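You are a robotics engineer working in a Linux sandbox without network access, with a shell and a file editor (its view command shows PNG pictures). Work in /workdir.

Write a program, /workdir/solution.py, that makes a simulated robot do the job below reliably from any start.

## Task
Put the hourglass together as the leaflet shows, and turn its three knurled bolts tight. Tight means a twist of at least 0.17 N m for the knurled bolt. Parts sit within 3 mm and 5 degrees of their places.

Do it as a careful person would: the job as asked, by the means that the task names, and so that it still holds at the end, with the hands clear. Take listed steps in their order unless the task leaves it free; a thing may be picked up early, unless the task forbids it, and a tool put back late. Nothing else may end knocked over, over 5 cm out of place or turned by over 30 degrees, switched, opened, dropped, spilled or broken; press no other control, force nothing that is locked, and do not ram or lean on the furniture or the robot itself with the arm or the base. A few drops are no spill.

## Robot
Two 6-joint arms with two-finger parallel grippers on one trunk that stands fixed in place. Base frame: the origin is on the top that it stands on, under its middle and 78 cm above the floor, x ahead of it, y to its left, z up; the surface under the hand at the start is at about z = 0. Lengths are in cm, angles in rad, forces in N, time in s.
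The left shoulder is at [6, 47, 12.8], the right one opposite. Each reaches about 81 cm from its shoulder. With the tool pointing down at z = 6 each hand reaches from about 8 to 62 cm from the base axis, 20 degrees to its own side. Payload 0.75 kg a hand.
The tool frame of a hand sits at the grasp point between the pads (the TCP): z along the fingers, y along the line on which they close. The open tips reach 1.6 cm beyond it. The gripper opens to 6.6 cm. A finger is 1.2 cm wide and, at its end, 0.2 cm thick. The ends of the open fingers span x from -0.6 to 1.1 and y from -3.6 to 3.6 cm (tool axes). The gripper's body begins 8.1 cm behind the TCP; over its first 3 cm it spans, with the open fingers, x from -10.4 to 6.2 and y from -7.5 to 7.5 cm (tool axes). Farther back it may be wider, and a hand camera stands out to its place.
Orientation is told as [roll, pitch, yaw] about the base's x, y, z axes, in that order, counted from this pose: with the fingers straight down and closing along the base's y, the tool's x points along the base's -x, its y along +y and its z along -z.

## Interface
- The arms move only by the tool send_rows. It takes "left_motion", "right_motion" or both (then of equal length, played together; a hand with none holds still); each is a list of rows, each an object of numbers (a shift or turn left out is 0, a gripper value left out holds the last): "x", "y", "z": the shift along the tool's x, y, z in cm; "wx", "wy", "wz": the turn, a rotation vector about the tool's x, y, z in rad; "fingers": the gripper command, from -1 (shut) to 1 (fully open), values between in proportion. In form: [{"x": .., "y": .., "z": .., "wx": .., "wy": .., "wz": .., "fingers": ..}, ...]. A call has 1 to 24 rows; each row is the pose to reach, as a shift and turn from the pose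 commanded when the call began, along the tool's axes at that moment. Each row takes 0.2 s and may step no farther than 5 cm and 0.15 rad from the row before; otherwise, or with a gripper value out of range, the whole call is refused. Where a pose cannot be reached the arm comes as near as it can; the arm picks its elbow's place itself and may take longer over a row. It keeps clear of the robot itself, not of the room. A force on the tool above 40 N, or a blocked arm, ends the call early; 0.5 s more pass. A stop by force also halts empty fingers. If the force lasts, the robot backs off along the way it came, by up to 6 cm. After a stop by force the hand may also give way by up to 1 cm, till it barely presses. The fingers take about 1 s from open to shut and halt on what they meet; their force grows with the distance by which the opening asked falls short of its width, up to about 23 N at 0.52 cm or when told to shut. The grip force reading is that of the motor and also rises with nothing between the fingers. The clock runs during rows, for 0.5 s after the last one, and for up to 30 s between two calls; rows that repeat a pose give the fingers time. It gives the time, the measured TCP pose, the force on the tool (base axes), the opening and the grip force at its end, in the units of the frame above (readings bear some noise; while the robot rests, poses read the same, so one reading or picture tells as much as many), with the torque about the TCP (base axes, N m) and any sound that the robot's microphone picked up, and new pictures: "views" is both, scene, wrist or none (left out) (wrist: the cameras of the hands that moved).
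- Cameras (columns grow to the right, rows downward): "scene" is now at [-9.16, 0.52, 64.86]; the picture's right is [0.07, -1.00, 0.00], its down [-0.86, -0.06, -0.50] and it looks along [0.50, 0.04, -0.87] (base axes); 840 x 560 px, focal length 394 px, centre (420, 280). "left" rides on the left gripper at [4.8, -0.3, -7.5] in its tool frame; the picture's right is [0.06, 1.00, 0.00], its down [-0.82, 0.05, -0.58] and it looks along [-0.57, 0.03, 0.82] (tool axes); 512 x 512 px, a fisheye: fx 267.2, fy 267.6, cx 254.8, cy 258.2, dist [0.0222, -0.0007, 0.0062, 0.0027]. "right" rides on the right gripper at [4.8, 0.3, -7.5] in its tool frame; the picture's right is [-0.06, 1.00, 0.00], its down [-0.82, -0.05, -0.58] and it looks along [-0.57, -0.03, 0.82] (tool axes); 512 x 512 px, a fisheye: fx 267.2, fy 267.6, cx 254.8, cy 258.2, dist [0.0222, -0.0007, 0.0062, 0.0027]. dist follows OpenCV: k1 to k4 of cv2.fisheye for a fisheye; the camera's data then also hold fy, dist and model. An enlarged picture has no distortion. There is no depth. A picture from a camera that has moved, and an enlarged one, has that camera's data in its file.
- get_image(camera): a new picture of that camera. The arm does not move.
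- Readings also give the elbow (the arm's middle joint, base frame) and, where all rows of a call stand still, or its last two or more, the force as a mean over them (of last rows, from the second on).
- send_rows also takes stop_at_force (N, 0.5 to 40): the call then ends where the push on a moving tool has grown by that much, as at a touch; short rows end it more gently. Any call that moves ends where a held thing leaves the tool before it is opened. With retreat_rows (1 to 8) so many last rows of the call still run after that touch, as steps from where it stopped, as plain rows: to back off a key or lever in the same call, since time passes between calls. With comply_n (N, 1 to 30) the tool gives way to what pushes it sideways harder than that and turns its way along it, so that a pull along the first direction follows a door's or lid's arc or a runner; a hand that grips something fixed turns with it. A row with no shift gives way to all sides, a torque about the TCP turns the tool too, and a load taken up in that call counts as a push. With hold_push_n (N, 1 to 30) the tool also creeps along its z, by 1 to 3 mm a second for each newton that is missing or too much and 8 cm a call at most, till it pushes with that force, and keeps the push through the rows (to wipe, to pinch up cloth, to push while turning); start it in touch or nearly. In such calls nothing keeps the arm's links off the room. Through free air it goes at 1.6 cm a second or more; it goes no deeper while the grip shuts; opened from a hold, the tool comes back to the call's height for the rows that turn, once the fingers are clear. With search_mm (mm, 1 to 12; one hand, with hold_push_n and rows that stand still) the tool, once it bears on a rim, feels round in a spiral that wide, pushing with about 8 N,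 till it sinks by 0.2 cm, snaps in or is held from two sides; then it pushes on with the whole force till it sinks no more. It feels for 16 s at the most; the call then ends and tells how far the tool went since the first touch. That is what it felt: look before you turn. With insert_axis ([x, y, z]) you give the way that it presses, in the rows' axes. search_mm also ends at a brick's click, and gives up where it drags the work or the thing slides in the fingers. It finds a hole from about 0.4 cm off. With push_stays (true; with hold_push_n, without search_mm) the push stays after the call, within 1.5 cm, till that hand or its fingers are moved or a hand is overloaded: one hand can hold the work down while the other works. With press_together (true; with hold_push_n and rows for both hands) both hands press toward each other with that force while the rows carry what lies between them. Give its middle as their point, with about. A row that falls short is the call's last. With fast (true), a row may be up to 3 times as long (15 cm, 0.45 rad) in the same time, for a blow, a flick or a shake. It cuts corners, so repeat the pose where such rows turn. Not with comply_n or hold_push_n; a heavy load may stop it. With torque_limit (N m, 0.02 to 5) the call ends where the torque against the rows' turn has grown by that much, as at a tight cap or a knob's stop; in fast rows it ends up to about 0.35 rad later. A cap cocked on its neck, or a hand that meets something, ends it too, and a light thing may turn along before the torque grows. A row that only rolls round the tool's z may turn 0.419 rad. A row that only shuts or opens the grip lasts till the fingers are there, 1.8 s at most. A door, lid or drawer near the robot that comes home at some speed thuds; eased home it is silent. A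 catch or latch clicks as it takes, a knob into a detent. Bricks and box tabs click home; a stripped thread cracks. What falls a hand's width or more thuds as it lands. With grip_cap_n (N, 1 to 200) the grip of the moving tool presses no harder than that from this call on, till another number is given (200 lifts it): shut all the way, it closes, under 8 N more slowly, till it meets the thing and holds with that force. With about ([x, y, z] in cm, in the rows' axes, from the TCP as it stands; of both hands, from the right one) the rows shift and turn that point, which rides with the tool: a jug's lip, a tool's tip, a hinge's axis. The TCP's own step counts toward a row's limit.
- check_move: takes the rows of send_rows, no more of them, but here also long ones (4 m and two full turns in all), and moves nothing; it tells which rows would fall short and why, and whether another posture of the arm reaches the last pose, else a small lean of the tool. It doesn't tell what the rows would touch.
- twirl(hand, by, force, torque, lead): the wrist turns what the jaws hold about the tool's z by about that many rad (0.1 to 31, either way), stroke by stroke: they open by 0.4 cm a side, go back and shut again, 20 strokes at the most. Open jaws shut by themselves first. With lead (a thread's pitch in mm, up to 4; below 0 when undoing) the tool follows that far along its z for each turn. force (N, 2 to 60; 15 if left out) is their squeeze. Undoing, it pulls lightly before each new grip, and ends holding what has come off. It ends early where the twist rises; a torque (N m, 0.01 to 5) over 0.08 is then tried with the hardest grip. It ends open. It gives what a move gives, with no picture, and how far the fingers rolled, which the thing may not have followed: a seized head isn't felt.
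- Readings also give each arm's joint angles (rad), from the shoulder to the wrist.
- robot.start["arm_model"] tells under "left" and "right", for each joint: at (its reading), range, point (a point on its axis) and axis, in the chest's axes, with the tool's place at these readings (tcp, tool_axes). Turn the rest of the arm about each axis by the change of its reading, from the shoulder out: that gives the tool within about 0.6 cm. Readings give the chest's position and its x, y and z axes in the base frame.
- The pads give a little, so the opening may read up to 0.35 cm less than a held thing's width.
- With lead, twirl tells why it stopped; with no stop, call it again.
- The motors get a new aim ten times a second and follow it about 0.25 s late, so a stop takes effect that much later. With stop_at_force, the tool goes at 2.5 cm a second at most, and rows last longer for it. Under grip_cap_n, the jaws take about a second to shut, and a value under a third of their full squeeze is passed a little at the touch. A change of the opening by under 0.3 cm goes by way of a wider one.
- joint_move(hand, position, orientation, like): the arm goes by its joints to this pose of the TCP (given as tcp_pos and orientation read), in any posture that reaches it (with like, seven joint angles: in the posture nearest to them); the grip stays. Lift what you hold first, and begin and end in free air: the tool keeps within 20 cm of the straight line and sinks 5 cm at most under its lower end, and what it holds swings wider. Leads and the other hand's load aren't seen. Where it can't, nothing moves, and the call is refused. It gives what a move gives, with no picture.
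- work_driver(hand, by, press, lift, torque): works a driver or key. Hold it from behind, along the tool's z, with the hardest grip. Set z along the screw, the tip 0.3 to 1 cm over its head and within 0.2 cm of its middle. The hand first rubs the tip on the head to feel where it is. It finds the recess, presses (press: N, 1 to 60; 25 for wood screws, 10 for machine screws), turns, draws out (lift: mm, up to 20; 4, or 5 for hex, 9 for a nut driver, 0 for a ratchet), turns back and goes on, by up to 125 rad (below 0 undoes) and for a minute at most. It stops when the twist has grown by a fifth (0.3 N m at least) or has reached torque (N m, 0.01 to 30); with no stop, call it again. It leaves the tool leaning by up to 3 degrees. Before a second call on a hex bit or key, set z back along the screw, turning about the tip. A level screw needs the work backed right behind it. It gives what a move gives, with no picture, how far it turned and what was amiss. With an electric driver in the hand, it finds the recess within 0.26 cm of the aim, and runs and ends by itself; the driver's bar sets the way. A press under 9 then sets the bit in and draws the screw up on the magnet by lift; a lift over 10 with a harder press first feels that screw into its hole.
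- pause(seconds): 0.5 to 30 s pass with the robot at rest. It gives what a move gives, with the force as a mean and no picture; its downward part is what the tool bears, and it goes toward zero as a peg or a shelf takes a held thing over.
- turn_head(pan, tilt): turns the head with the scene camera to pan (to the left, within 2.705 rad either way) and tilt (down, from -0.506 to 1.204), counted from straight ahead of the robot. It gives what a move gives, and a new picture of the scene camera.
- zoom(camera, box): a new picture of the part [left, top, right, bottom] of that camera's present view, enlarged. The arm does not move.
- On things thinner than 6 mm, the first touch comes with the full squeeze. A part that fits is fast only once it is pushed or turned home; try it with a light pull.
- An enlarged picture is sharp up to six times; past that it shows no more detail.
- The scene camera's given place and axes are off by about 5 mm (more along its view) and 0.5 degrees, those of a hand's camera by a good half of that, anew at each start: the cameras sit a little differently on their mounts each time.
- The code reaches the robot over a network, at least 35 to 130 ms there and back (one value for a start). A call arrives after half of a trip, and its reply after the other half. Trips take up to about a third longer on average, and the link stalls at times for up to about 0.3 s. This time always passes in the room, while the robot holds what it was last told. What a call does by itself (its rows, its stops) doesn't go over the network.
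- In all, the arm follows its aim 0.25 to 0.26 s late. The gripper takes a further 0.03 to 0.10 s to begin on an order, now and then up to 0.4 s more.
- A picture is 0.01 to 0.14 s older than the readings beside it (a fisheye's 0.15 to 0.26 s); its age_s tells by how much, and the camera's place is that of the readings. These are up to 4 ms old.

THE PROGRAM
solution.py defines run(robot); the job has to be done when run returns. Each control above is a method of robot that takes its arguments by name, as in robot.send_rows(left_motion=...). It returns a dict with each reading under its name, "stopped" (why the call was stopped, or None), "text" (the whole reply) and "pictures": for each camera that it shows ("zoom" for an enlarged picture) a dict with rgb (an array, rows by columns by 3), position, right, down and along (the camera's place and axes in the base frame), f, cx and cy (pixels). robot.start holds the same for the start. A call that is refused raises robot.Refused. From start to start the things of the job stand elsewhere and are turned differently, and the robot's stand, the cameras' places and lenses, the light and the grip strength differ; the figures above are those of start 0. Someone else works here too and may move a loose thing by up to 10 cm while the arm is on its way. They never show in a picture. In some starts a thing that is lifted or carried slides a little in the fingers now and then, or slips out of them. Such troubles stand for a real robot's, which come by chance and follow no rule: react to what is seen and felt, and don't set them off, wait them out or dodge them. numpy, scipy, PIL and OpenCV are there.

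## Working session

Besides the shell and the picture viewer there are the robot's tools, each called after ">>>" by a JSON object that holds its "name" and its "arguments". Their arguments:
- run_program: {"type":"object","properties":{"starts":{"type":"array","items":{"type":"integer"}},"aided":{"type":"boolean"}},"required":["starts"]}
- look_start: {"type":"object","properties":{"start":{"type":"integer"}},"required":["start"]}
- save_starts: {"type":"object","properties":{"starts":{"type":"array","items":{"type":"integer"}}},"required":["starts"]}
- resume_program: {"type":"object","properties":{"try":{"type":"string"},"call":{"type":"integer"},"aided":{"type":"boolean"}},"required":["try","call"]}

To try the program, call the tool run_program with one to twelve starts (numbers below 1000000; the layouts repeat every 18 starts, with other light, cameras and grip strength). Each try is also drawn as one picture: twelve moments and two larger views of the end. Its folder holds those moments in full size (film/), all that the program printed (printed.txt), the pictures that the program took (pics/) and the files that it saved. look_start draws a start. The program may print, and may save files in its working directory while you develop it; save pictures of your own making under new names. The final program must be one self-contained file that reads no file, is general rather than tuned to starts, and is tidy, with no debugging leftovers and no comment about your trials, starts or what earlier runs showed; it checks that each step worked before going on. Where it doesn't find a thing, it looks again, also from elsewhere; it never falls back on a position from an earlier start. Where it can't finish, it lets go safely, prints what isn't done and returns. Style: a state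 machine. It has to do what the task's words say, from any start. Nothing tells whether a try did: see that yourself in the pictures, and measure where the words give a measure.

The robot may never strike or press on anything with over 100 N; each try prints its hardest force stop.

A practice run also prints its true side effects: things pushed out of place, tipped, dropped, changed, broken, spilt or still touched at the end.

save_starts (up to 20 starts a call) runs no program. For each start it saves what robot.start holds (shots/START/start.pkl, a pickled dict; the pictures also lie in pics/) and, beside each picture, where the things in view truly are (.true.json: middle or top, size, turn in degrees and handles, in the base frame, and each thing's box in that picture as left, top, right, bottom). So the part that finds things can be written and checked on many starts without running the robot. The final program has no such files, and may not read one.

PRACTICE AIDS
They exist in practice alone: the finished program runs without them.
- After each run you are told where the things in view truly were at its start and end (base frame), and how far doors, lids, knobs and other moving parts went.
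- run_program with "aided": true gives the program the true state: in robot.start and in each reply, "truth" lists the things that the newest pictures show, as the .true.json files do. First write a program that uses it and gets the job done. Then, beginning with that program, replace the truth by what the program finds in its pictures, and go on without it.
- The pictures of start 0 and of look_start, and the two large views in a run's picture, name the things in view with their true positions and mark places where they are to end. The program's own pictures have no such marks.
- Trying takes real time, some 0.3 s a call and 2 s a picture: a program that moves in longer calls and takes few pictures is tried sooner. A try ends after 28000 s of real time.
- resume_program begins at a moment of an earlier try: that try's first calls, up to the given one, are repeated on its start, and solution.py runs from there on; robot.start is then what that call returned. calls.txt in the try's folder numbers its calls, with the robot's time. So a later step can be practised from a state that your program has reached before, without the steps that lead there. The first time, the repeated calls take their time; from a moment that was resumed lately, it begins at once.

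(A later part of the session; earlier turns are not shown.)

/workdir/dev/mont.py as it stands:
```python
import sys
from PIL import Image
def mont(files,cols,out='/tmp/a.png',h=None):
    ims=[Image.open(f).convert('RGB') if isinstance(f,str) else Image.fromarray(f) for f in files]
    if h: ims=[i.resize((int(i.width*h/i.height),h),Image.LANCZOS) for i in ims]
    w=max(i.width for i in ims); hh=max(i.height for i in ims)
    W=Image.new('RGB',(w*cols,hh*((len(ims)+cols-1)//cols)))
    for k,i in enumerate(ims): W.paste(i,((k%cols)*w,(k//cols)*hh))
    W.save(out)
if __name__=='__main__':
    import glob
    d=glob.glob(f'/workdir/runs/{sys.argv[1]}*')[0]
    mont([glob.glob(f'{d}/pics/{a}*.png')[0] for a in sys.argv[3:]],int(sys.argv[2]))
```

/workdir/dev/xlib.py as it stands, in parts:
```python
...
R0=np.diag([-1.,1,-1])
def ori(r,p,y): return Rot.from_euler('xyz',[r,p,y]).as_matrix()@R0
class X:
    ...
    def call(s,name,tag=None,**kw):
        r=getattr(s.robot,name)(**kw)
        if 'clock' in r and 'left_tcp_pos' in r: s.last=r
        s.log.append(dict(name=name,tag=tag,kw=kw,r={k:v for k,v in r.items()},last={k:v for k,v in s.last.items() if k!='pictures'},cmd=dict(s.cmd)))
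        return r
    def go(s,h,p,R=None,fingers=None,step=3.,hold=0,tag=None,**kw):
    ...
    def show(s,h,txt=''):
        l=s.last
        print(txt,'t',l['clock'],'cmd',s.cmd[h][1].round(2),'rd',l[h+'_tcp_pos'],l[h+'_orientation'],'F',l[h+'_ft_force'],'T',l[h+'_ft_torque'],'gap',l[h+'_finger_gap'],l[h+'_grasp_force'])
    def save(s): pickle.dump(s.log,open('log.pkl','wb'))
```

View /tmp/a.png

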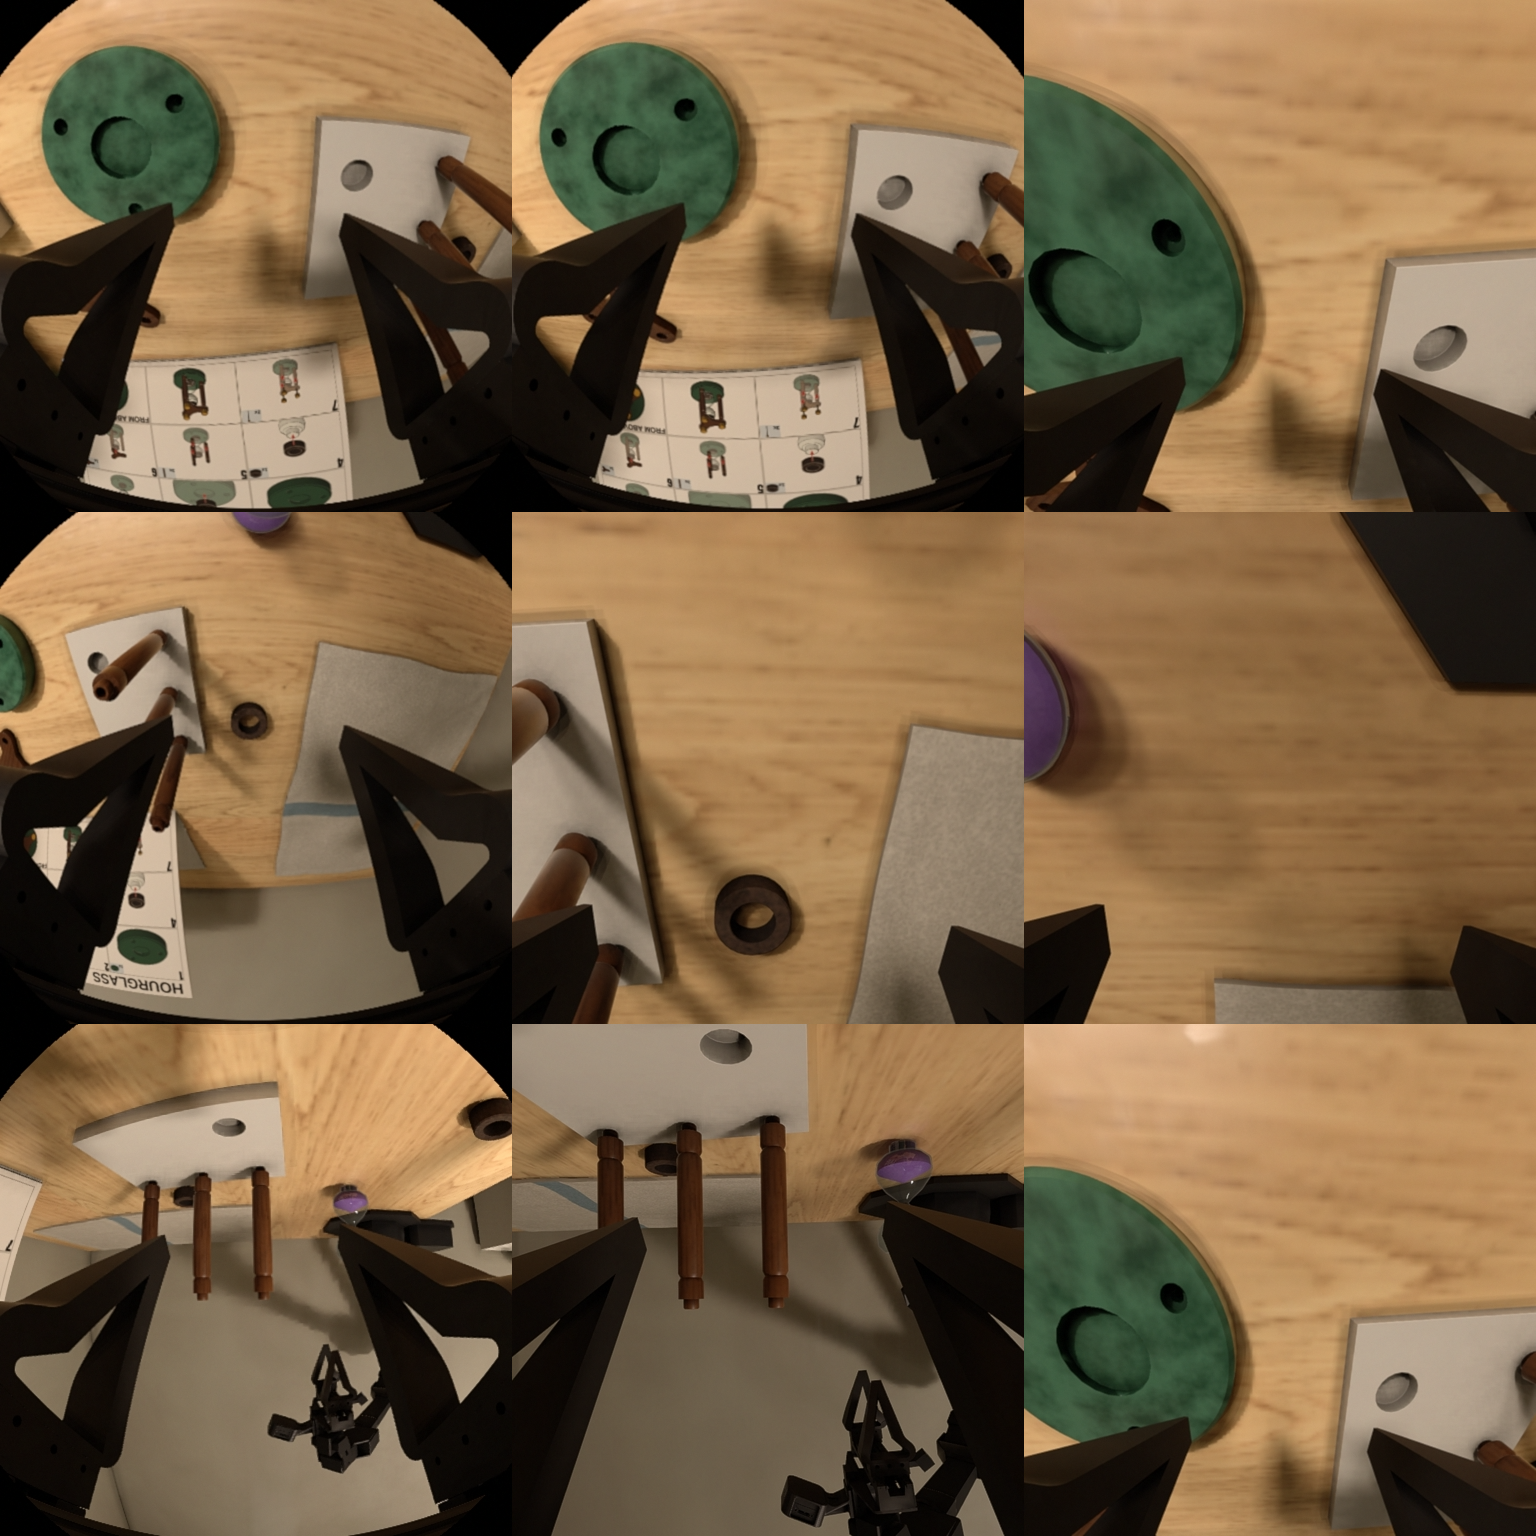

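```bash
cd /workdir; cat > dev/xkin.py <<'E'
def rx(a): c,s=math.cos(a),math.sin(a); return np.array([[1,0,0],[0,c,-s],[0,s,c]])
def ry(a): c,s=math.cos(a),math.sin(a); return np.array([[c,0,s],[0,1,0],[-s,0,c]])
def rz(a): c,s=math.cos(a),math.sin(a); return np.array([[c,-s,0],[s,c,0],[0,0,1]])
SG={'left':-1,'right':1}
SH={'left':np.array([6,47,12.8]),'right':np.array([6,-47,12.8])}
RT=np.array([[0,0,1.],[0,1,0],[-1,0,0]])
def fk(h,q):
    s=SG[h]
    A=rz(s*q[0]); B=A@ry(q[1]); el=SH[h]+B@np.array([6,0,30.])
    C=B@ry(q[2]-np.pi/2); w=el+C@np.array([30.,0,0])
    D=C@rx(s*q[3])@ry(q[4])@rx(s*q[5])
    return D@RT, w+D@np.array([20.,0,0])
def ik(h,R,p,q0):
    q=np.array(q0,float)
    for it in range(60):
        R1,p1=fk(h,q); e=np.r_[p-p1,20*Rot.from_matrix(R@R1.T).as_rotvec()]
        if np.abs(e).max()<1e-6: break
        J=np.zeros((6,6))
        for i in range(6):
            d=q.copy(); d[i]+=1e-6; R2,p2=fk(h,d); J[:,i]=np.r_[p2-p1,20*Rot.from_matrix(R2@R1.T).as_rotvec()]/1e-6
        dq=np.linalg.solve(J.T@J+1e-3*np.eye(6),J.T@e); q+=dq*min(1,0.3/np.abs(dq).max())
    return q
def q6(l,h): return np.array(l[h+'_joint angles'])[[0,1,3,4,5,6]]
def toolR(az,pitch,roll=0): return rz(az)@ry(-pitch)@R0@rz(roll)
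def aim(h,p,pitch,roll=0):
    d=np.array(p)-SH[h]; return toolR(math.atan2(d[1],d[0]),pitch,roll)
def eul(R): return Rot.from_matrix(R@R0.T).as_euler('xyz')
E
cat > /tmp/t.py <<'E'
exec(open('dev/xlib.py').read()); exec(open('dev/xkin.py').read())
L=pickle.load(open('runs/003_start0/log.pkl','rb'))
np.set_printoptions(precision=4,suppress=True,linewidth=150)
for l in L[::10]+L[-3:]:
  for h in ('left','right'):
    r=l['last']; R,p=fk(h,q6(r,h)); print(h,p-r[h+'_tcp_pos'],Rot.from_matrix(R@ori(*r[h+'_orientation']).T).as_rotvec())
E
python3 /tmp/t.py
```

```text
left [ 0.0051 -0.0459 -0.0126] [ 0.0011 -0.0001 -0.001 ]
right [ 0.0211  0.0298 -0.0694] [-0.0002  0.0021  0.0018]
left [-0.0123 -0.0202 -0.0712] [ 0.0004  0.0008 -0.0019]
right [ 0.0722 -0.0217 -0.0289] [-0.002   0.001  -0.0012]
left [ 0.0499 -0.0238 -0.0916] [-0.0007  0.0013  0.0001]
right [ 0.0078  0.0154 -0.0009] [0.0001 0.0008 0.0004]
left [ 0.0161 -0.0204 -0.0775] [-0.0001 -0.     -0.0018]
right [ 0.0018  0.0207 -0.041 ] [0.0001 0.0008 0.0004]
left [-0.0077 -0.0273 -0.062 ] [ 0.0001  0.0014 -0.002 ]
right [ 0.0262  0.017  -0.0524] [-0.0014  0.0019  0.0004]
left [ 0.0207 -0.0096 -0.0563] [-0.0002  0.0023  0.    ]
right [ 0.0215  0.0117 -0.0252] [-0.0006  0.0001  0.0004]
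left [ 0.0204 -0.047  -0.0004] [-0.0013 -0.     -0.0002]
right [ 0.0715  0.0117 -0.0752] [-0.0006  0.0011  0.0004]
left [ 0.0254 -0.0296  0.0043] [ 0.0005 -0.0002 -0.0007]
right [ 0.0378  0.0273 -0.059 ] [ 0.0003 -0.0009 -0.0009]
left [ 0.0076 -0.0124 -0.0152] [ 0.0012  0.0006 -0.0027]
right [ 0.0358  0.0073 -0.074 ] [-0.001   0.0013  0.0006]
left [ 0.0254 -0.0296  0.0043] [ 0.0005 -0.0002 -0.0007]
right [ 0.0378  0.0273 -0.059 ] [ 0.0003 -0.0009 -0.0009]
left [ 0.0254 -0.0296  0.0043] [ 0.0005 -0.0002 -0.0007]
right [ 0.0378  0.0273 -0.059 ] [ 0.0003 -0.0009 -0.0009]
```

```bash
cd /workdir; cat > dev/e2.py <<'E'
def proj(pic,P):
    d=np.array(P)-pic['position']; c=np.array([d@pic['right'],d@pic['down'],d@pic['along']])
    if 'dist' in pic:
        r=np.hypot(c[0],c[1]); th=np.arctan2(r,c[2]); k=pic['dist']; t=th*(1+k[0]*th**2+k[1]*th**4+k[2]*th**6+k[3]*th**8)
        return np.array([pic['cx']+pic['f']*t*c[0]/r,pic['cy']+pic['fy']*t*c[1]/r])
    return np.array([pic['cx']+pic['f']*c[0]/c[2],pic['cy']+pic['f']*c[1]/c[2]])
def run(robot):
    x=X(robot)
    def jm(h,p,R):
        r=x.call('joint_move',hand=h,position=[float(a) for a in p],orientation=[float(a) for a in eul(R)]); x.cmd[h]=(R,np.array(p,float)); x.show(h,'jm')
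    def zoom(cam,P,w,tag):
        pic=x.call('get_image',tag,camera=cam)['pictures'][cam]
        for Pi,wi in zip(P,w):
            u=proj(pic,Pi); W,H=(840,560) if cam=='scene' else (512,512); a=wi*W/H
            u=np.clip(u,[a,wi],[W-a,H-wi])
            x.call('zoom',tag,camera=cam,box=[int(u[0]-a),int(u[1]-wi),int(u[0]+a),int(u[1]+wi)])
    p=[30,32,27]; jm('left',p,aim('left',p,0))
    p=[30,-32,27]; jm('right',p,aim('right',p,0))
    B=np.array([28.3,-5.4,2.5])
    zoom('scene',[B,[45,-10.7,1],[8.9,7.6,1],[16.8,27.3,5.6],[34.6,18.5,8],[27.3,-25.7,9]],[46,46,46,46,60,60],'geo')
    p=[28,-5,25]; x.go('right',p,aim('right',p,0.4))
    p=[28,-5,14]; x.go('right',p,aim('right',p,0.4),hold=3,tag='sweep')
    q0=ik('right',*x.cmd['right'],q6(x.last,'right'))
    for k in list(range(1,9))+list(range(7,-9,-1))+list(range(-7,1)):
        R,p=fk('right',q0+k*np.array([.003,.003,.003,.006,.006,.006])); x.go('right',p,R,tag='sweep')
    for k in range(3): x.call('pause','sweep',seconds=3)
    for pitch,roll,dz in [(0,0,0),(0,0,8),(0,0.8,4),(0,-0.8,4),(0,1.6,4),(0,-1.6,4),(0.3,0,4),(0.5,0,4),(0.5,0,10),(0.3,0.6,4),(0.3,-0.6,4),(-0.2,0,4),(0,0,4)]:
        R=aim('right',B,pitch,roll); d=R@np.array([-0.35,0,0.94]); p=B-d*(19+dz)-R@np.array([4.8,0,-7.5])
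        x.go('right',p,R,hold=3); x.show('right',f'pose {pitch} {roll} {dz}')
        zoom('right',[B],[110-3*dz],'err')
    x.go('right',[28,-5,25],aim('right',B,0.3))
    p=np.array([43,-12,6]); x.go('right',p+[0,0,18],aim('right',p,0.2)); x.go('right',p,hold=2); zoom('right',[[45,-10.7,1]],[130],'plate')
    x.go('right',p+[0,0,18])
    p=np.array([21.6,-27.3,21]); x.go('right',p+[0,0,4],aim('right',p,0.)); x.go('right',p,hold=2); zoom('right',[[21.6,-27.3,16]],[60],'bolt')
    x.go('right',p+[0,0,4])
    p=np.array([28.7,18.1,18]); x.go('left',p+[0,0,6],aim('left',p,0.)); x.go('left',p,hold=2); zoom('left',[[28.7,18.1,14.7]],[50],'pillar')
    x.go('left',p+[0,0,6])
    p=np.array([16.8,27.3,15]); x.go('left',p+[0,0,8],aim('left',p,0.)); x.go('left',p,hold=2); zoom('left',[[16.8,27.3,8]],[80],'glass')
    x.go('left',p+[0,0,10])
    x.go('right',[22,-3,26],aim('right',B,0.4))
    R=toolR(1.6,0.9); x.go('right',[18,5,24],R); x.go('right',[17,17,9],R,hold=2); zoom('right',[[16.8,27.3,5.6]],[100],'glass side')
    x.go('right',[17,5,9],R);x.go('right',[28.7,7,11],R,hold=2); zoom('right',[[28.7,18.1,8],[28.7,18.1,2.5],[28.7,18.1,14]],[110,43,43],'pillar side')
    x.go('right',[22,-3,26],aim('right',B,0.4)); x.go('right',[30,-32,27],aim('right',[30,-32,27],0.))
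    R=toolR(-1.6,0.9); x.go('left',[20,10,25],R); x.go('left',[21,-15,12],R,hold=2); zoom('left',[[21.6,-27.3,10],[21.6,-27.3,15.6]],[110,43],'bolt side')
    x.save()
E
cat dev/xlib.py dev/xkin.py dev/e2.py > solution.py
```

```text
(no output)
```

>>> {"name": "run_program", "arguments": {"starts": [0]}}

```text
start 0: the program ran to its end; ended at 118 s after 125 calls; force stops 0; side effects: hourglass bolt2 is still touched; picture: runs/004_start0/film.png
truly, at the start (base frame, cm): hourglass base middle [28.3, -5.4, 1.3], turned -87.0 degrees; dark cork ring middle [8.9, 7.6, 0.9], turned -57.0 degrees; dark cork ring middle [38.9, 26.8, 0.9], turned -47.0 degrees; sand glass middle [16.8, 27.3, 5.6], turned -3.0 degrees; walnut pillar middle [28.7, 18.1, 8.2], turned -86.0 degrees; walnut pillar middle [34.6, 18.5, 8.2], turned -86.0 degrees; walnut pillar middle [40.6, 18.9, 8.2], turned -86.0 degrees; three-armed top plate middle [45.0, -10.7, 0.6], turned -49.0 degrees; knurled bolt middle [21.6, -27.3, 8.5], turned -74.0 degrees; knurled bolt middle [27.3, -25.7, 8.5], turned -74.0 degrees; knurled bolt middle [33.1, -24.1, 8.5], turned -74.0 degrees; bolt block middle [27.2, -25.7, 2.0], turned -74.0 degrees; peg board middle [34.9, 14.5, 2.0], turned -86.0 degrees; rolled green yoga mat middle [52.5, -38.8, 6.1], its own corners [[83.0, -35.7, 5.6], [22.0, -35.7, 5.5], [22.0, -50.2, 6.1], [83.0, -50.2, 6.2]], 11% lying open; leaflet middle [67.4, -4.1, 13.3], turned -82.0 degrees
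truly, at the end (base frame, cm): hourglass base middle [28.3, -5.4, 1.3], turned -87.0 degrees; dark cork ring middle [8.9, 7.6, 0.9], turned -57.0 degrees; sand glass middle [16.8, 27.3, 5.6], turned -3.0 degrees; walnut pillar middle [28.7, 18.1, 8.2], turned -86.0 degrees; walnut pillar middle [34.6, 18.5, 8.2], turned -86.0 degrees; walnut pillar middle [40.6, 18.9, 8.2], turned -86.0 degrees; three-armed top plate middle [45.0, -10.7, 0.6], turned -49.0 degrees; knurled bolt middle [13.7, -30.3, 8.5], turned -57.0 degrees; knurled bolt middle [19.0, -26.9, 8.5], turned -59.0 degrees; knurled bolt middle [20.9, -1.8, 32.2], turned -161.0 degrees; bolt block middle [19.1, -27.2, 2.0], turned -59.0 degrees; peg board middle [34.9, 14.5, 2.0], turned -86.0 degrees; rolled green yoga mat middle [52.5, -40.9, 6.2], its own corners [[83.0, -37.6, 6.5], [22.1, -37.6, 6.2], [21.9, -50.4, 5.1], [82.9, -50.8, 5.0]], 10% lying open
jm t 1.5 cmd [30. 32. 27.] rd [30.25, 31.75, 26.24] [0.0, 0.028, -0.56] F [3.2, -2.2, 1.6] T [0.09, 0.06, 0.01] gap 6.61 0.1
jm t 2.9 cmd [ 30. -32.  27.] rd [30.26, -31.69, 26.38] [-0.002, 0.028, 0.554] F [3.3, 1.0, 1.9] T [0.0, 0.07, -0.03] gap 6.6 0.0
pose 0 0 0 t 46.9 cmd [27.43 -7.03 12.86] rd [27.21, -7.15, 12.3] [0.0, 0.014, 1.08] F [-1.9, -3.1, -1.9] T [0.06, -0.07, 0.0] gap 6.6 0.0
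pose 0 0 8 t 48.8 cmd [26.1  -9.5  20.38] rd [26.13, -9.6, 18.36] [0.0, 0.047, 1.077] F [-0.2, -0.3, -2.7] T [0.08, -0.08, -0.01] gap 6.6 0.1
pose 0 0.8 4 t 51.4 cmd [25.18 -6.29 16.62] rd [25.12, -6.64, 16.08] [-0.017, 0.016, 0.279] F [-1.1, -3.5, -1.1] T [-0.09, 0.0, 0.01] gap 6.6 0.1
pose 0 -0.8 4 t 55.2 cmd [29.29 -8.5  16.62] rd [29.14, -8.62, 15.96] [0.014, 0.01, 1.88] F [-0.8, -0.4, -0.3] T [-0.05, 0.01, -0.01] gap 6.6 0.0
pose 0 1.6 4 t 60.1 cmd [25.48 -3.78 16.62] rd [25.46, -4.01, 15.96] [-0.019, 0.0, -0.52] F [-1.7, -3.9, -2.3] T [0.07, 0.0, 0.03] gap 6.6 0.1
pose 0 -1.6 4 t 64.1 cmd [31.21 -6.85 16.62] rd [28.46, -5.38, 15.85] [-0.009, -0.014, -1.983] F [0.5, 1.6, 1.0] T [-0.03, -0.04, -0.02] gap 6.6 0.0
pose 0.3 0 4 t 65.1 cmd [ 24.86 -11.81  15.03] rd [28.59, -5.48, 15.83] [-0.01, -0.016, -1.986] F [0.5, 1.0, 1.2] T [0.01, -0.05, -0.01] gap 6.6 0.0
pose 0.5 0 4 t 66.8 cmd [ 23.75 -13.88  13.33] rd [29.8, -3.3, 15.05] [-0.019, -0.213, -1.986] F [-3.4, -6.1, -1.4] T [0.07, -0.02, 0.0] gap 6.6 0.1
pose 0.5 0 10 t 68.3 cmd [ 21.61 -17.89  17.28] rd [30.39, -1.92, 17.4] [-0.014, -0.213, -1.986] F [-1.2, -3.0, -1.2] T [0.04, 0.02, 0.04] gap 6.6 0.1
pose 0.3 0.6 4 t 69.3 cmd [ 23.5  -10.47  15.2 ] rd [30.39, -1.9, 17.03] [-0.013, -0.22, -1.986] F [0.5, 2.2, 1.3] T [-0.05, 0.09, 0.02] gap 6.6 0.0
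pose 0.3 -0.6 4 t 72.5 cmd [ 26.74 -12.2   15.2 ] rd [26.95, -2.45, 16.04] [-0.234, -0.076, -0.782] F [3.3, 7.3, 2.0] T [-0.04, 0.05, -0.02] gap 6.6 0.1
pose -0.2 0 4 t 75.0 cmd [28.12 -5.73 16.98] rd [29.98, -8.74, 17.29] [-0.154, 0.309, -1.445] F [3.4, 3.9, 0.8] T [-0.07, 0.03, 0.04] gap 6.6 0.1
pose 0 0 4 t 76.8 cmd [26.76 -8.26 16.62] rd [29.39, -6.08, 18.29] [-0.133, 0.129, -1.414] F [-2.8, -4.6, -2.2] T [0.11, 0.0, 0.0] gap 6.6 0.0
```

```bash
cd /workdir; cat > /tmp/t.py <<'E'
exec(open('dev/xlib.py').read()); exec(open('dev/xkin.py').read())
L=pickle.load(open('runs/004_start0/log.pkl','rb'))
np.set_printoptions(precision=0,suppress=True,linewidth=150)
q0=None
for l in L:
  if l['tag']=='sweep':
    r=l['last']; q=q6(r,'right'); qc=ik('right',*l['cmd']['right'],q); qr=ik('right',ori(*r['right_orientation']),np.array(r['right_tcp_pos']),q)
    if q0 is None: q0=qc; print(q0.round(2).tolist())
    print(r['clock'],(qc-q0)[[0,3]]*1000,(qr-q0)*1000,(q-qr)*1000,r['right_ft_force'])
E
python3 /tmp/t.py; ls runs/004_start0/pics | head -30 | tr '\n' ' '; python3 dev/mont.py 004 2 004 005 006 007 008 009
```

```text
[1.09, 0.17, 1.7, 0.0, 0.87, -0.0]
8.2 [0. 0.] [-2. -1. -1.  3. 11. -2.] [ 0.  1. -0. -1.  1. -0.] [0.5, 1.3, 1.2]
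9.0 [3. 6.] [2. 6. 4. 4. 8. 2.] [-1.  2. -2.  1.  1. -4.] [-0.6, -0.3, 0.9]
9.8 [ 6. 12.] [ 4.  9.  5.  6. 13. 12.] [ 1.  3. -3. -1.  2. -2.] [0.6, -0.6, 0.6]
10.6 [ 9. 18.] [ 6. 11.  8. 16. 18. 17.] [-0.  2. -2. -0.  1.  0.] [0.5, 0.2, 1.5]
11.4 [12. 24.] [10. 11. 14. 20. 20. 20.] [-0.  2. -2.  1. -0. -3.] [0.1, 0.8, 0.9]
12.2 [15. 30.] [11. 18. 16. 26. 32. 27.] [ 0.  2. -3.  0.  1.  1.] [-0.3, -1.3, 0.6]
13.1 [18. 36.] [14. 20. 21. 36. 35. 28.] [ 1.  2. -1. -1.  1. -0.] [-0.2, -1.1, 1.5]
13.8 [21. 42.] [20. 25. 23. 37. 44. 44.] [-1.  4. -3. -0.  3. -0.] [-1.2, -1.9, -1.1]
14.6 [24. 48.] [20. 28. 22. 48. 50. 43.] [-0.  1. -2. -1.  1.  1.] [0.2, -0.3, 0.5]
15.4 [21. 42.] [21. 30. 21. 43. 51. 45.] [-1.  3. -2.  1.  0. -1.] [0.2, -0.5, -0.5]
16.2 [18. 36.] [21. 31. 21. 40. 41. 38.] [ 1.  2. -1.  0. -1. -0.] [-0.2, -0.5, 0.2]
17.0 [15. 30.] [19. 31. 21. 30. 42. 32.] [-0.  2. -1. -0. -2. -1.] [0.4, -0.3, 0.3]
17.8 [12. 24.] [15. 29. 22. 28. 29. 31.] [-0.  3. -2. -0. -0. -1.] [0.2, -0.2, -0.5]
18.6 [ 9. 18.] [14. 29. 20. 14. 25. 26.] [-2.  3. -5.  2.  1. -2.] [-0.2, -0.5, -1.7]
19.5 [ 6. 12.] [ 9. 30. 15. 11. 22. 14.] [ 1.  3. -2. -2. -1.  2.] [-0.3, -1.1, -0.8]
20.5 [3. 6.] [ 4. 30. 11.  8. 15.  7.] [ 1.  2. -2.  1. -1. -0.] [-1.1, -0.9, -0.4]
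21.2 [-0.  0.] [ 3. 29.  8. -2.  4.  6.] [-0.  2. -1.  0. -1. -3.] [0.2, 1.1, -0.6]
22.0 [-3. -6.] [-1. 30.  5. -7.  1. -5.] [-1.  2. -1.  2. -0. -2.] [-0.4, -0.8, -1.9]
22.8 [ -6. -12.] [ -5.  30.   3.  -8.  -3. -10.] [ 1.  1. -1. -2.  1.  1.] [-0.8, 0.1, -0.6]
23.6 [ -9. -18.] [ -8.  25.   4. -10. -18. -21.] [-0.  2. -2.  0. -0. -0.] [1.1, 2.1, 0.1]
24.4 [-12. -24.] [-10.  23.   4. -21. -23. -23.] [ 0.  3. -2. -2.  1.  0.] [1.5, 0.1, -1.3]
25.2 [-15. -30.] [-11.  23.   1. -32. -25. -27.] [-0.  2. -2.  2.  1. -3.] [-0.2, 0.2, -1.3]
26.0 [-18. -36.] [-15.  21.  -4. -37. -30. -30.] [-1.  4. -3. -0.  2. -1.] [-0.6, 0.0, -1.2]
26.9 [-21. -42.] [-19.  15.  -7. -37. -36. -42.] [-1.  3. -1. -0.  1. -2.] [0.1, 0.6, -1.2]
27.7 [-24. -48.] [-21.  16. -10. -45. -45. -44.] [ 1.  2. -0. -0. -2.  0.] [-0.5, 0.8, -1.7]
28.5 [-21. -42.] [-22.  15. -12. -43. -39. -43.] [-1.  2. -0.  1. -0. -2.] [0.4, -0.1, -2.2]
29.4 [-18. -36.] [-16.  14. -10. -45. -40. -26.] [-0.  3. -2.  1.  1. -4.] [1.0, 0.8, -0.5]
30.2 [-15. -30.] [-17.  14. -11. -37. -36. -27.] [ 0.  1. -2.  2.  0. -3.] [1.3, 2.7, -0.4]
30.9 [-12. -24.] [-12.  13. -10. -29. -23. -26.] [ 0.  2. -2. -1. -0. -0.] [1.5, 1.8, -0.8]
31.7 [ -9. -18.] [ -8.  12.  -2. -24. -23. -12.] [-0.  3. -4.  1.  1. -2.] [1.0, 1.9, 0.0]
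32.5 [ -6. -12.] [ -7.  12.  -2. -14. -16. -13.] [ 1.  3. -2. -0.  0. -1.] [1.6, 2.6, 0.7]
33.3 [-3. -6.] [ -5.  13.   5.  -9. -14.  -6.] [ 1.  2. -1.  0. -2. -1.] [1.0, 1.3, 0.5]
34.3 [ 0. -0.] [-2. 13.  5. -0.  2. -4.] [-1.  2. -2.  0.  1. -1.] [0.0, -0.6, -0.5]
37.9 [ 0. -0.] [-1. 13.  6. -1.  1. -3.] [-1.  2. -3.  1. -0. -2.] [0.4, -0.2, 0.8]
41.5 [ 0. -0.] [-1. 13.  6. -1.  1. -3.] [-1.  2. -0.  1. -1. -2.] [-0.2, -0.4, 0.9]
45.1 [ 0. -0.] [-1. 13.  8. -1.  0. -3.] [ 0.  2. -2.  1.  0. -2.] [0.5, 0.0, 0.6]
000_left.json 000_left.png 000_right.json 000_right.png 000_scene.json 000_scene.png 003_scene.json 003_scene.png 004_zoom.json 004_zoom.png 005_zoom.json 005_zoom.png 006_zoom.json 006_zoom.png 007_zoom.json 007_zoom.png 008_zoom.json 008_zoom.png 009_zoom.json 009_zoom.png 055_right.json 055_right.png 056_zoom.json 056_zoom.png 058_right.json 058_right.png 059_zoom.json 059_zoom.png 062_right.json 062_right.png 
```

View /tmp/a.png

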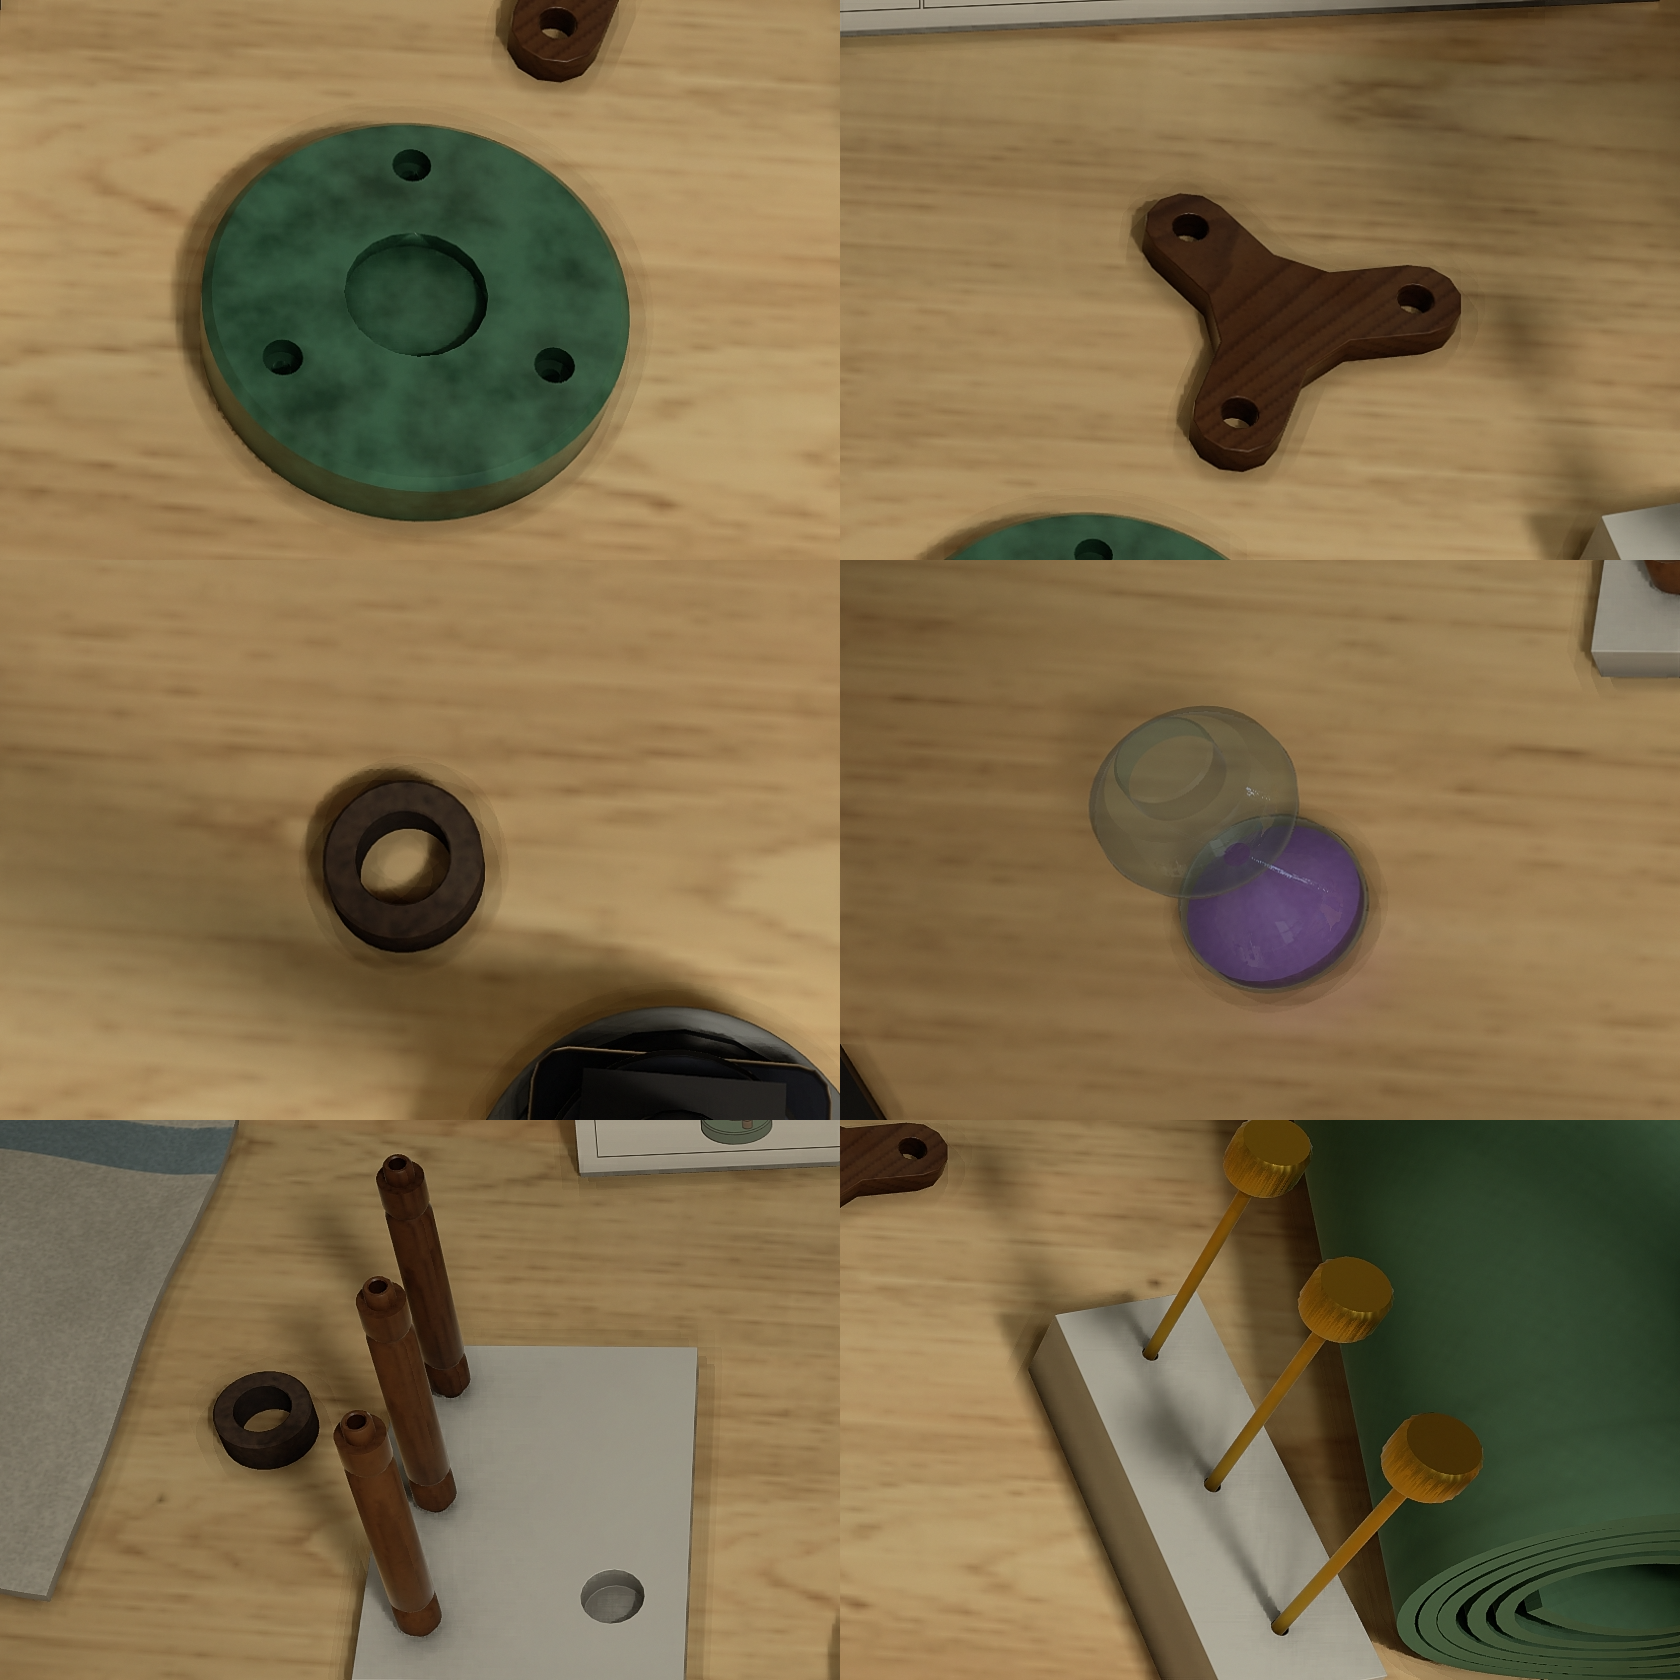

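```bash
cd /workdir; cat > dev/xlib.py <<'E'
import numpy as np, pickle, math
from scipy.spatial.transform import Rotation as Rot
R0=np.diag([-1.,1,-1])
def ori(r,p,y): return Rot.from_euler('xyz',[r,p,y]).as_matrix()@R0
def rx(a): c,s=math.cos(a),math.sin(a); return np.array([[1,0,0],[0,c,-s],[0,s,c]])
def ry(a): c,s=math.cos(a),math.sin(a); return np.array([[c,0,s],[0,1,0],[-s,0,c]])
def rz(a): c,s=math.cos(a),math.sin(a); return np.array([[c,-s,0],[s,c,0],[0,0,1]])
SG={'left':-1,'right':1}
SH={'left':np.array([6,47,12.8]),'right':np.array([6,-47,12.8])}
RT=np.array([[0,0,1.],[0,1,0],[-1,0,0]])
LO=np.array([-3.054,-1.815,0.035,-3.054,-1.833,-3.054]); HI=np.array([3.054,1.222,3.107,3.054,2.199,3.054])
def fk(h,q):
    s=SG[h]
    A=rz(s*q[0]); B=A@ry(q[1]); el=SH[h]+B@np.array([6,0,30.])
    C=B@ry(q[2]-np.pi/2); w=el+C@np.array([30.,0,0])
    D=C@rx(s*q[3])@ry(q[4])@rx(s*q[5])
    return D@RT, w+D@np.array([20.,0,0])
def ik(h,R,p):
    s=SG[h]; w=p-20*R[:,2]-SH[h]; az=math.atan2(w[1],w[0]); r=math.hypot(w[0],w[1]); d=math.hypot(r,w[2]); L=math.hypot(6,30)
    c=(L*L+d*d-900)/(2*L*d)
    if abs(c)>1: return None
    up=math.atan2(w[2],r)+math.acos(c); q1=np.pi/2-up-math.atan2(6,30)
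    e=math.atan2(w[2]-L*math.sin(up),r-L*math.cos(up)); q2=np.pi/2-q1-e
    M=(rz(az)@ry(-e)).T@R@RT.T
    b=math.acos(np.clip(M[0,0],-1,1)); a=math.atan2(M[1,0],-M[2,0]); c=math.atan2(M[0,1],M[0,2])
    return np.array([s*az,q1,q2,s*a,b,s*c])
def q6(l,h): return np.array(l[h+'_joint angles'])[[0,1,3,4,5,6]]
def toolR(az,pitch,roll=0): return rz(az)@ry(-pitch)@R0@rz(roll)
def aim(h,p,pitch,roll=0,daz=0):
    d=np.array(p)-SH[h]; return toolR(math.atan2(d[1],d[0])+daz,pitch,roll)
def eul(R): return Rot.from_matrix(R@R0.T).as_euler('xyz')
def ok(q): return q is not None and (q>LO+.03).all() and (q<HI-.03).all() and q[4]>0.15
def proj(pic,P):
    d=np.array(P)-pic['position']; c=np.array([d@pic['right'],d@pic['down'],d@pic['along']])
    if 'dist' in pic:
        r=np.hypot(c[0],c[1]); th=np.arctan2(r,c[2]); k=pic['dist']; t=th*(1+k[0]*th**2+k[1]*th**4+k[2]*th**6+k[3]*th**8)
        return np.array([pic['cx']+pic['f']*t*c[0]/r,pic['cy']+pic['fy']*t*c[1]/r])
    return np.array([pic['cx']+pic['f']*c[0]/c[2],pic['cy']+pic['f']*c[1]/c[2]])
class X:
    def __init__(s,robot):
        s.robot=robot; s.last=robot.start; s.log=[]
        s.cmd={h:s.pose(h) for h in('left','right')}
    def pose(s,h): return ori(*s.last[h+'_orientation']),np.array(s.last[h+'_tcp_pos'])
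    def call(s,name,tag=None,**kw):
        r=getattr(s.robot,name)(**kw)
        if 'clock' in r and 'left_tcp_pos' in r: s.last=r
        s.log.append(dict(name=name,tag=tag,kw=kw,r={k:v for k,v in r.items()},last={k:v for k,v in s.last.items() if k!='pictures'},cmd=dict(s.cmd)))
        return r
    def jm(s,h,p,R):
        s.call('joint_move',hand=h,position=[float(a) for a in p],orientation=[float(a) for a in eul(R)]); s.cmd[h]=(R,np.array(p,float))
    def go(s,h,p,R=None,fingers=None,step=3.,hold=0,tag=None,line=False,**kw):
        Rc,pc=s.cmd[h]
        if R is None: R=Rc
        p=np.array(p,float); qa=ik(h,Rc,pc); qb=ik(h,R,p)
        if not ok(qb): print('UNREACHABLE',h,p,qb); return None
        n=max(1,math.ceil(np.linalg.norm(p-pc)/step*1.15),math.ceil(np.abs(qb-qa).sum()/0.14))
        path=[fk(h,qa+(qb-qa)*i/n) for i in range(1,n+1)]
        if line: path=[(Ri,pc+(p-pc)*(i+1)/n) for i,(Ri,_) in enumerate(path)]
        path+=[path[-1]]*hold
        while path:
            part,path=path[:24],path[24:]; Rc,pc=s.cmd[h]; rows=[]
            for Ri,pi in part:
                row=dict(zip(('x','y','z','wx','wy','wz'),map(float,np.r_[Rc.T@(pi-pc),Rot.from_matrix(Rc.T@Ri).as_rotvec()])))
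                if fingers is not None: row['fingers']=fingers
                rows.append(row)
            s.cmd[h]=part[-1]
            r=s.call('send_rows',tag,**{h+'_motion':rows},**kw)
            if r['stopped'] or 'out of reach' in r['text']: print('STOP',r['stopped'],r['text'])
        return r
    def zoom(s,cam,P,w,tag):
        pic=s.call('get_image',tag,camera=cam)['pictures'][cam]
        for Pi,wi in zip(P,w):
            u=proj(pic,Pi); W,H=(840,560) if cam=='scene' else (512,512); a=wi*W/H
            u=np.clip(u,[a,wi],[W-a,H-wi])
            s.call('zoom',tag,camera=cam,box=[int(u[0]-a),int(u[1]-wi),int(u[0]+a),int(u[1]+wi)])
    def show(s,h,txt=''):
        l=s.last
        print(txt,'t',l['clock'],'cmd',s.cmd[h][1].round(2),'rd',l[h+'_tcp_pos'],l[h+'_orientation'],'F',l[h+'_ft_force'],'T',l[h+'_ft_torque'],'gap',l[h+'_finger_gap'],l[h+'_grasp_force'])
    def save(s): pickle.dump(s.log,open('log.pkl','wb'))
E
cat > dev/e3.py <<'E'
def run(robot):
    import time; t0=time.time()
    x=X(robot)
    T={}
    for t in robot.start['truth']: T.setdefault(t['name'].split()[-1],[]).append(np.array(t['centre']))
    home={'left':[28,36,27],'right':[28,-36,27]}
    for h in home: x.jm(h,home[h],aim(h,home[h],0.2))
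    B=T['base'][0]+[0,0,1.2]
    x.zoom('scene',[B],[46],'geo')
    for h in ('right','left'):
        x.go(h,[B[0]-3,B[1]-SG[h]*8,27],aim(h,B,0.6))
        for pitch,daz,back,z in [(0.4,0,3,20),(0.1,0,1,19),(0.7,0,14,19),(0.4,0.7,3,20),(0.4,-0.7,3,20),(0.1,1.4,1,19),(0.1,-1.4,1,19),(0.1,0,0,12),(0.45,0,2,7),(0.45,0,4,20),(0.4,0,10,27)]:
            R=aim(h,B,pitch,0,daz); d=R[:,1]; f=np.array([d[1],-d[0],0]); p=np.array([B[0],B[1],z])-f*back
            if z<15: x.go(h,[p[0],p[1],19],R)
            if x.go(h,p,R,hold=1,line=z<15) is None: continue
            x.call('get_image','err',camera=h)
            if z<15: x.go(h,[p[0],p[1],19],line=True)
        x.go(h,home[h],aim(h,home[h],0.2))
    if abs(B[0]-28.3)<.05:
        p=np.array([28.7,18.1,18]); x.go('left',p+[0,0,6],aim('left',p,0.)); x.go('left',p,hold=2); x.zoom('left',[[28.7,18.1,14.7]],[60],'pillar')
        x.go('left',p+[0,0,6]);x.go('left',home['left'],aim('left',home['left'],0.2))
        x.go('right',[22,-3,26],aim('right',B,0.6))
        R=toolR(1.6,0.9); x.go('right',[18,5,24],R); x.go('right',[17,17,9],R,hold=2,line=True); x.zoom('right',[[16.8,27.3,5.6]],[110],'glass side')
        x.go('right',[17,5,11],R,line=True);x.go('right',[28.7,7,11],R,hold=2,line=True); x.zoom('right',[[28.7,18.1,8],[28.7,18.1,2.5],[28.7,18.1,14]],[120,50,50],'pillar side')
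        x.go('right',[22,-3,26],aim('right',B,0.6)); x.go('right',home['right'],aim('right',home['right'],0.2))
        R=toolR(-1.6,0.9); x.go('left',[20,10,25],R); x.go('left',[21,-15,12],R,hold=2,line=True); x.zoom('left',[[21.6,-27.3,10],[21.6,-27.3,15.6]],[120,50],'bolt side')
    x.save(); print('real',t0,time.time())
E
cat dev/xlib.py dev/e3.py > solution.py; python3 - <<'E'
exec(open('dev/xlib.py').read())
for h in SG:
  q=np.array([.9,.3,1.2,.4,1.1,-.5]); print(ik(h,*fk(h,q)))
E
```

```text
[ 0.9  0.3  1.2  0.4  1.1 -0.5]
[ 0.9  0.3  1.2  0.4  1.1 -0.5]
```

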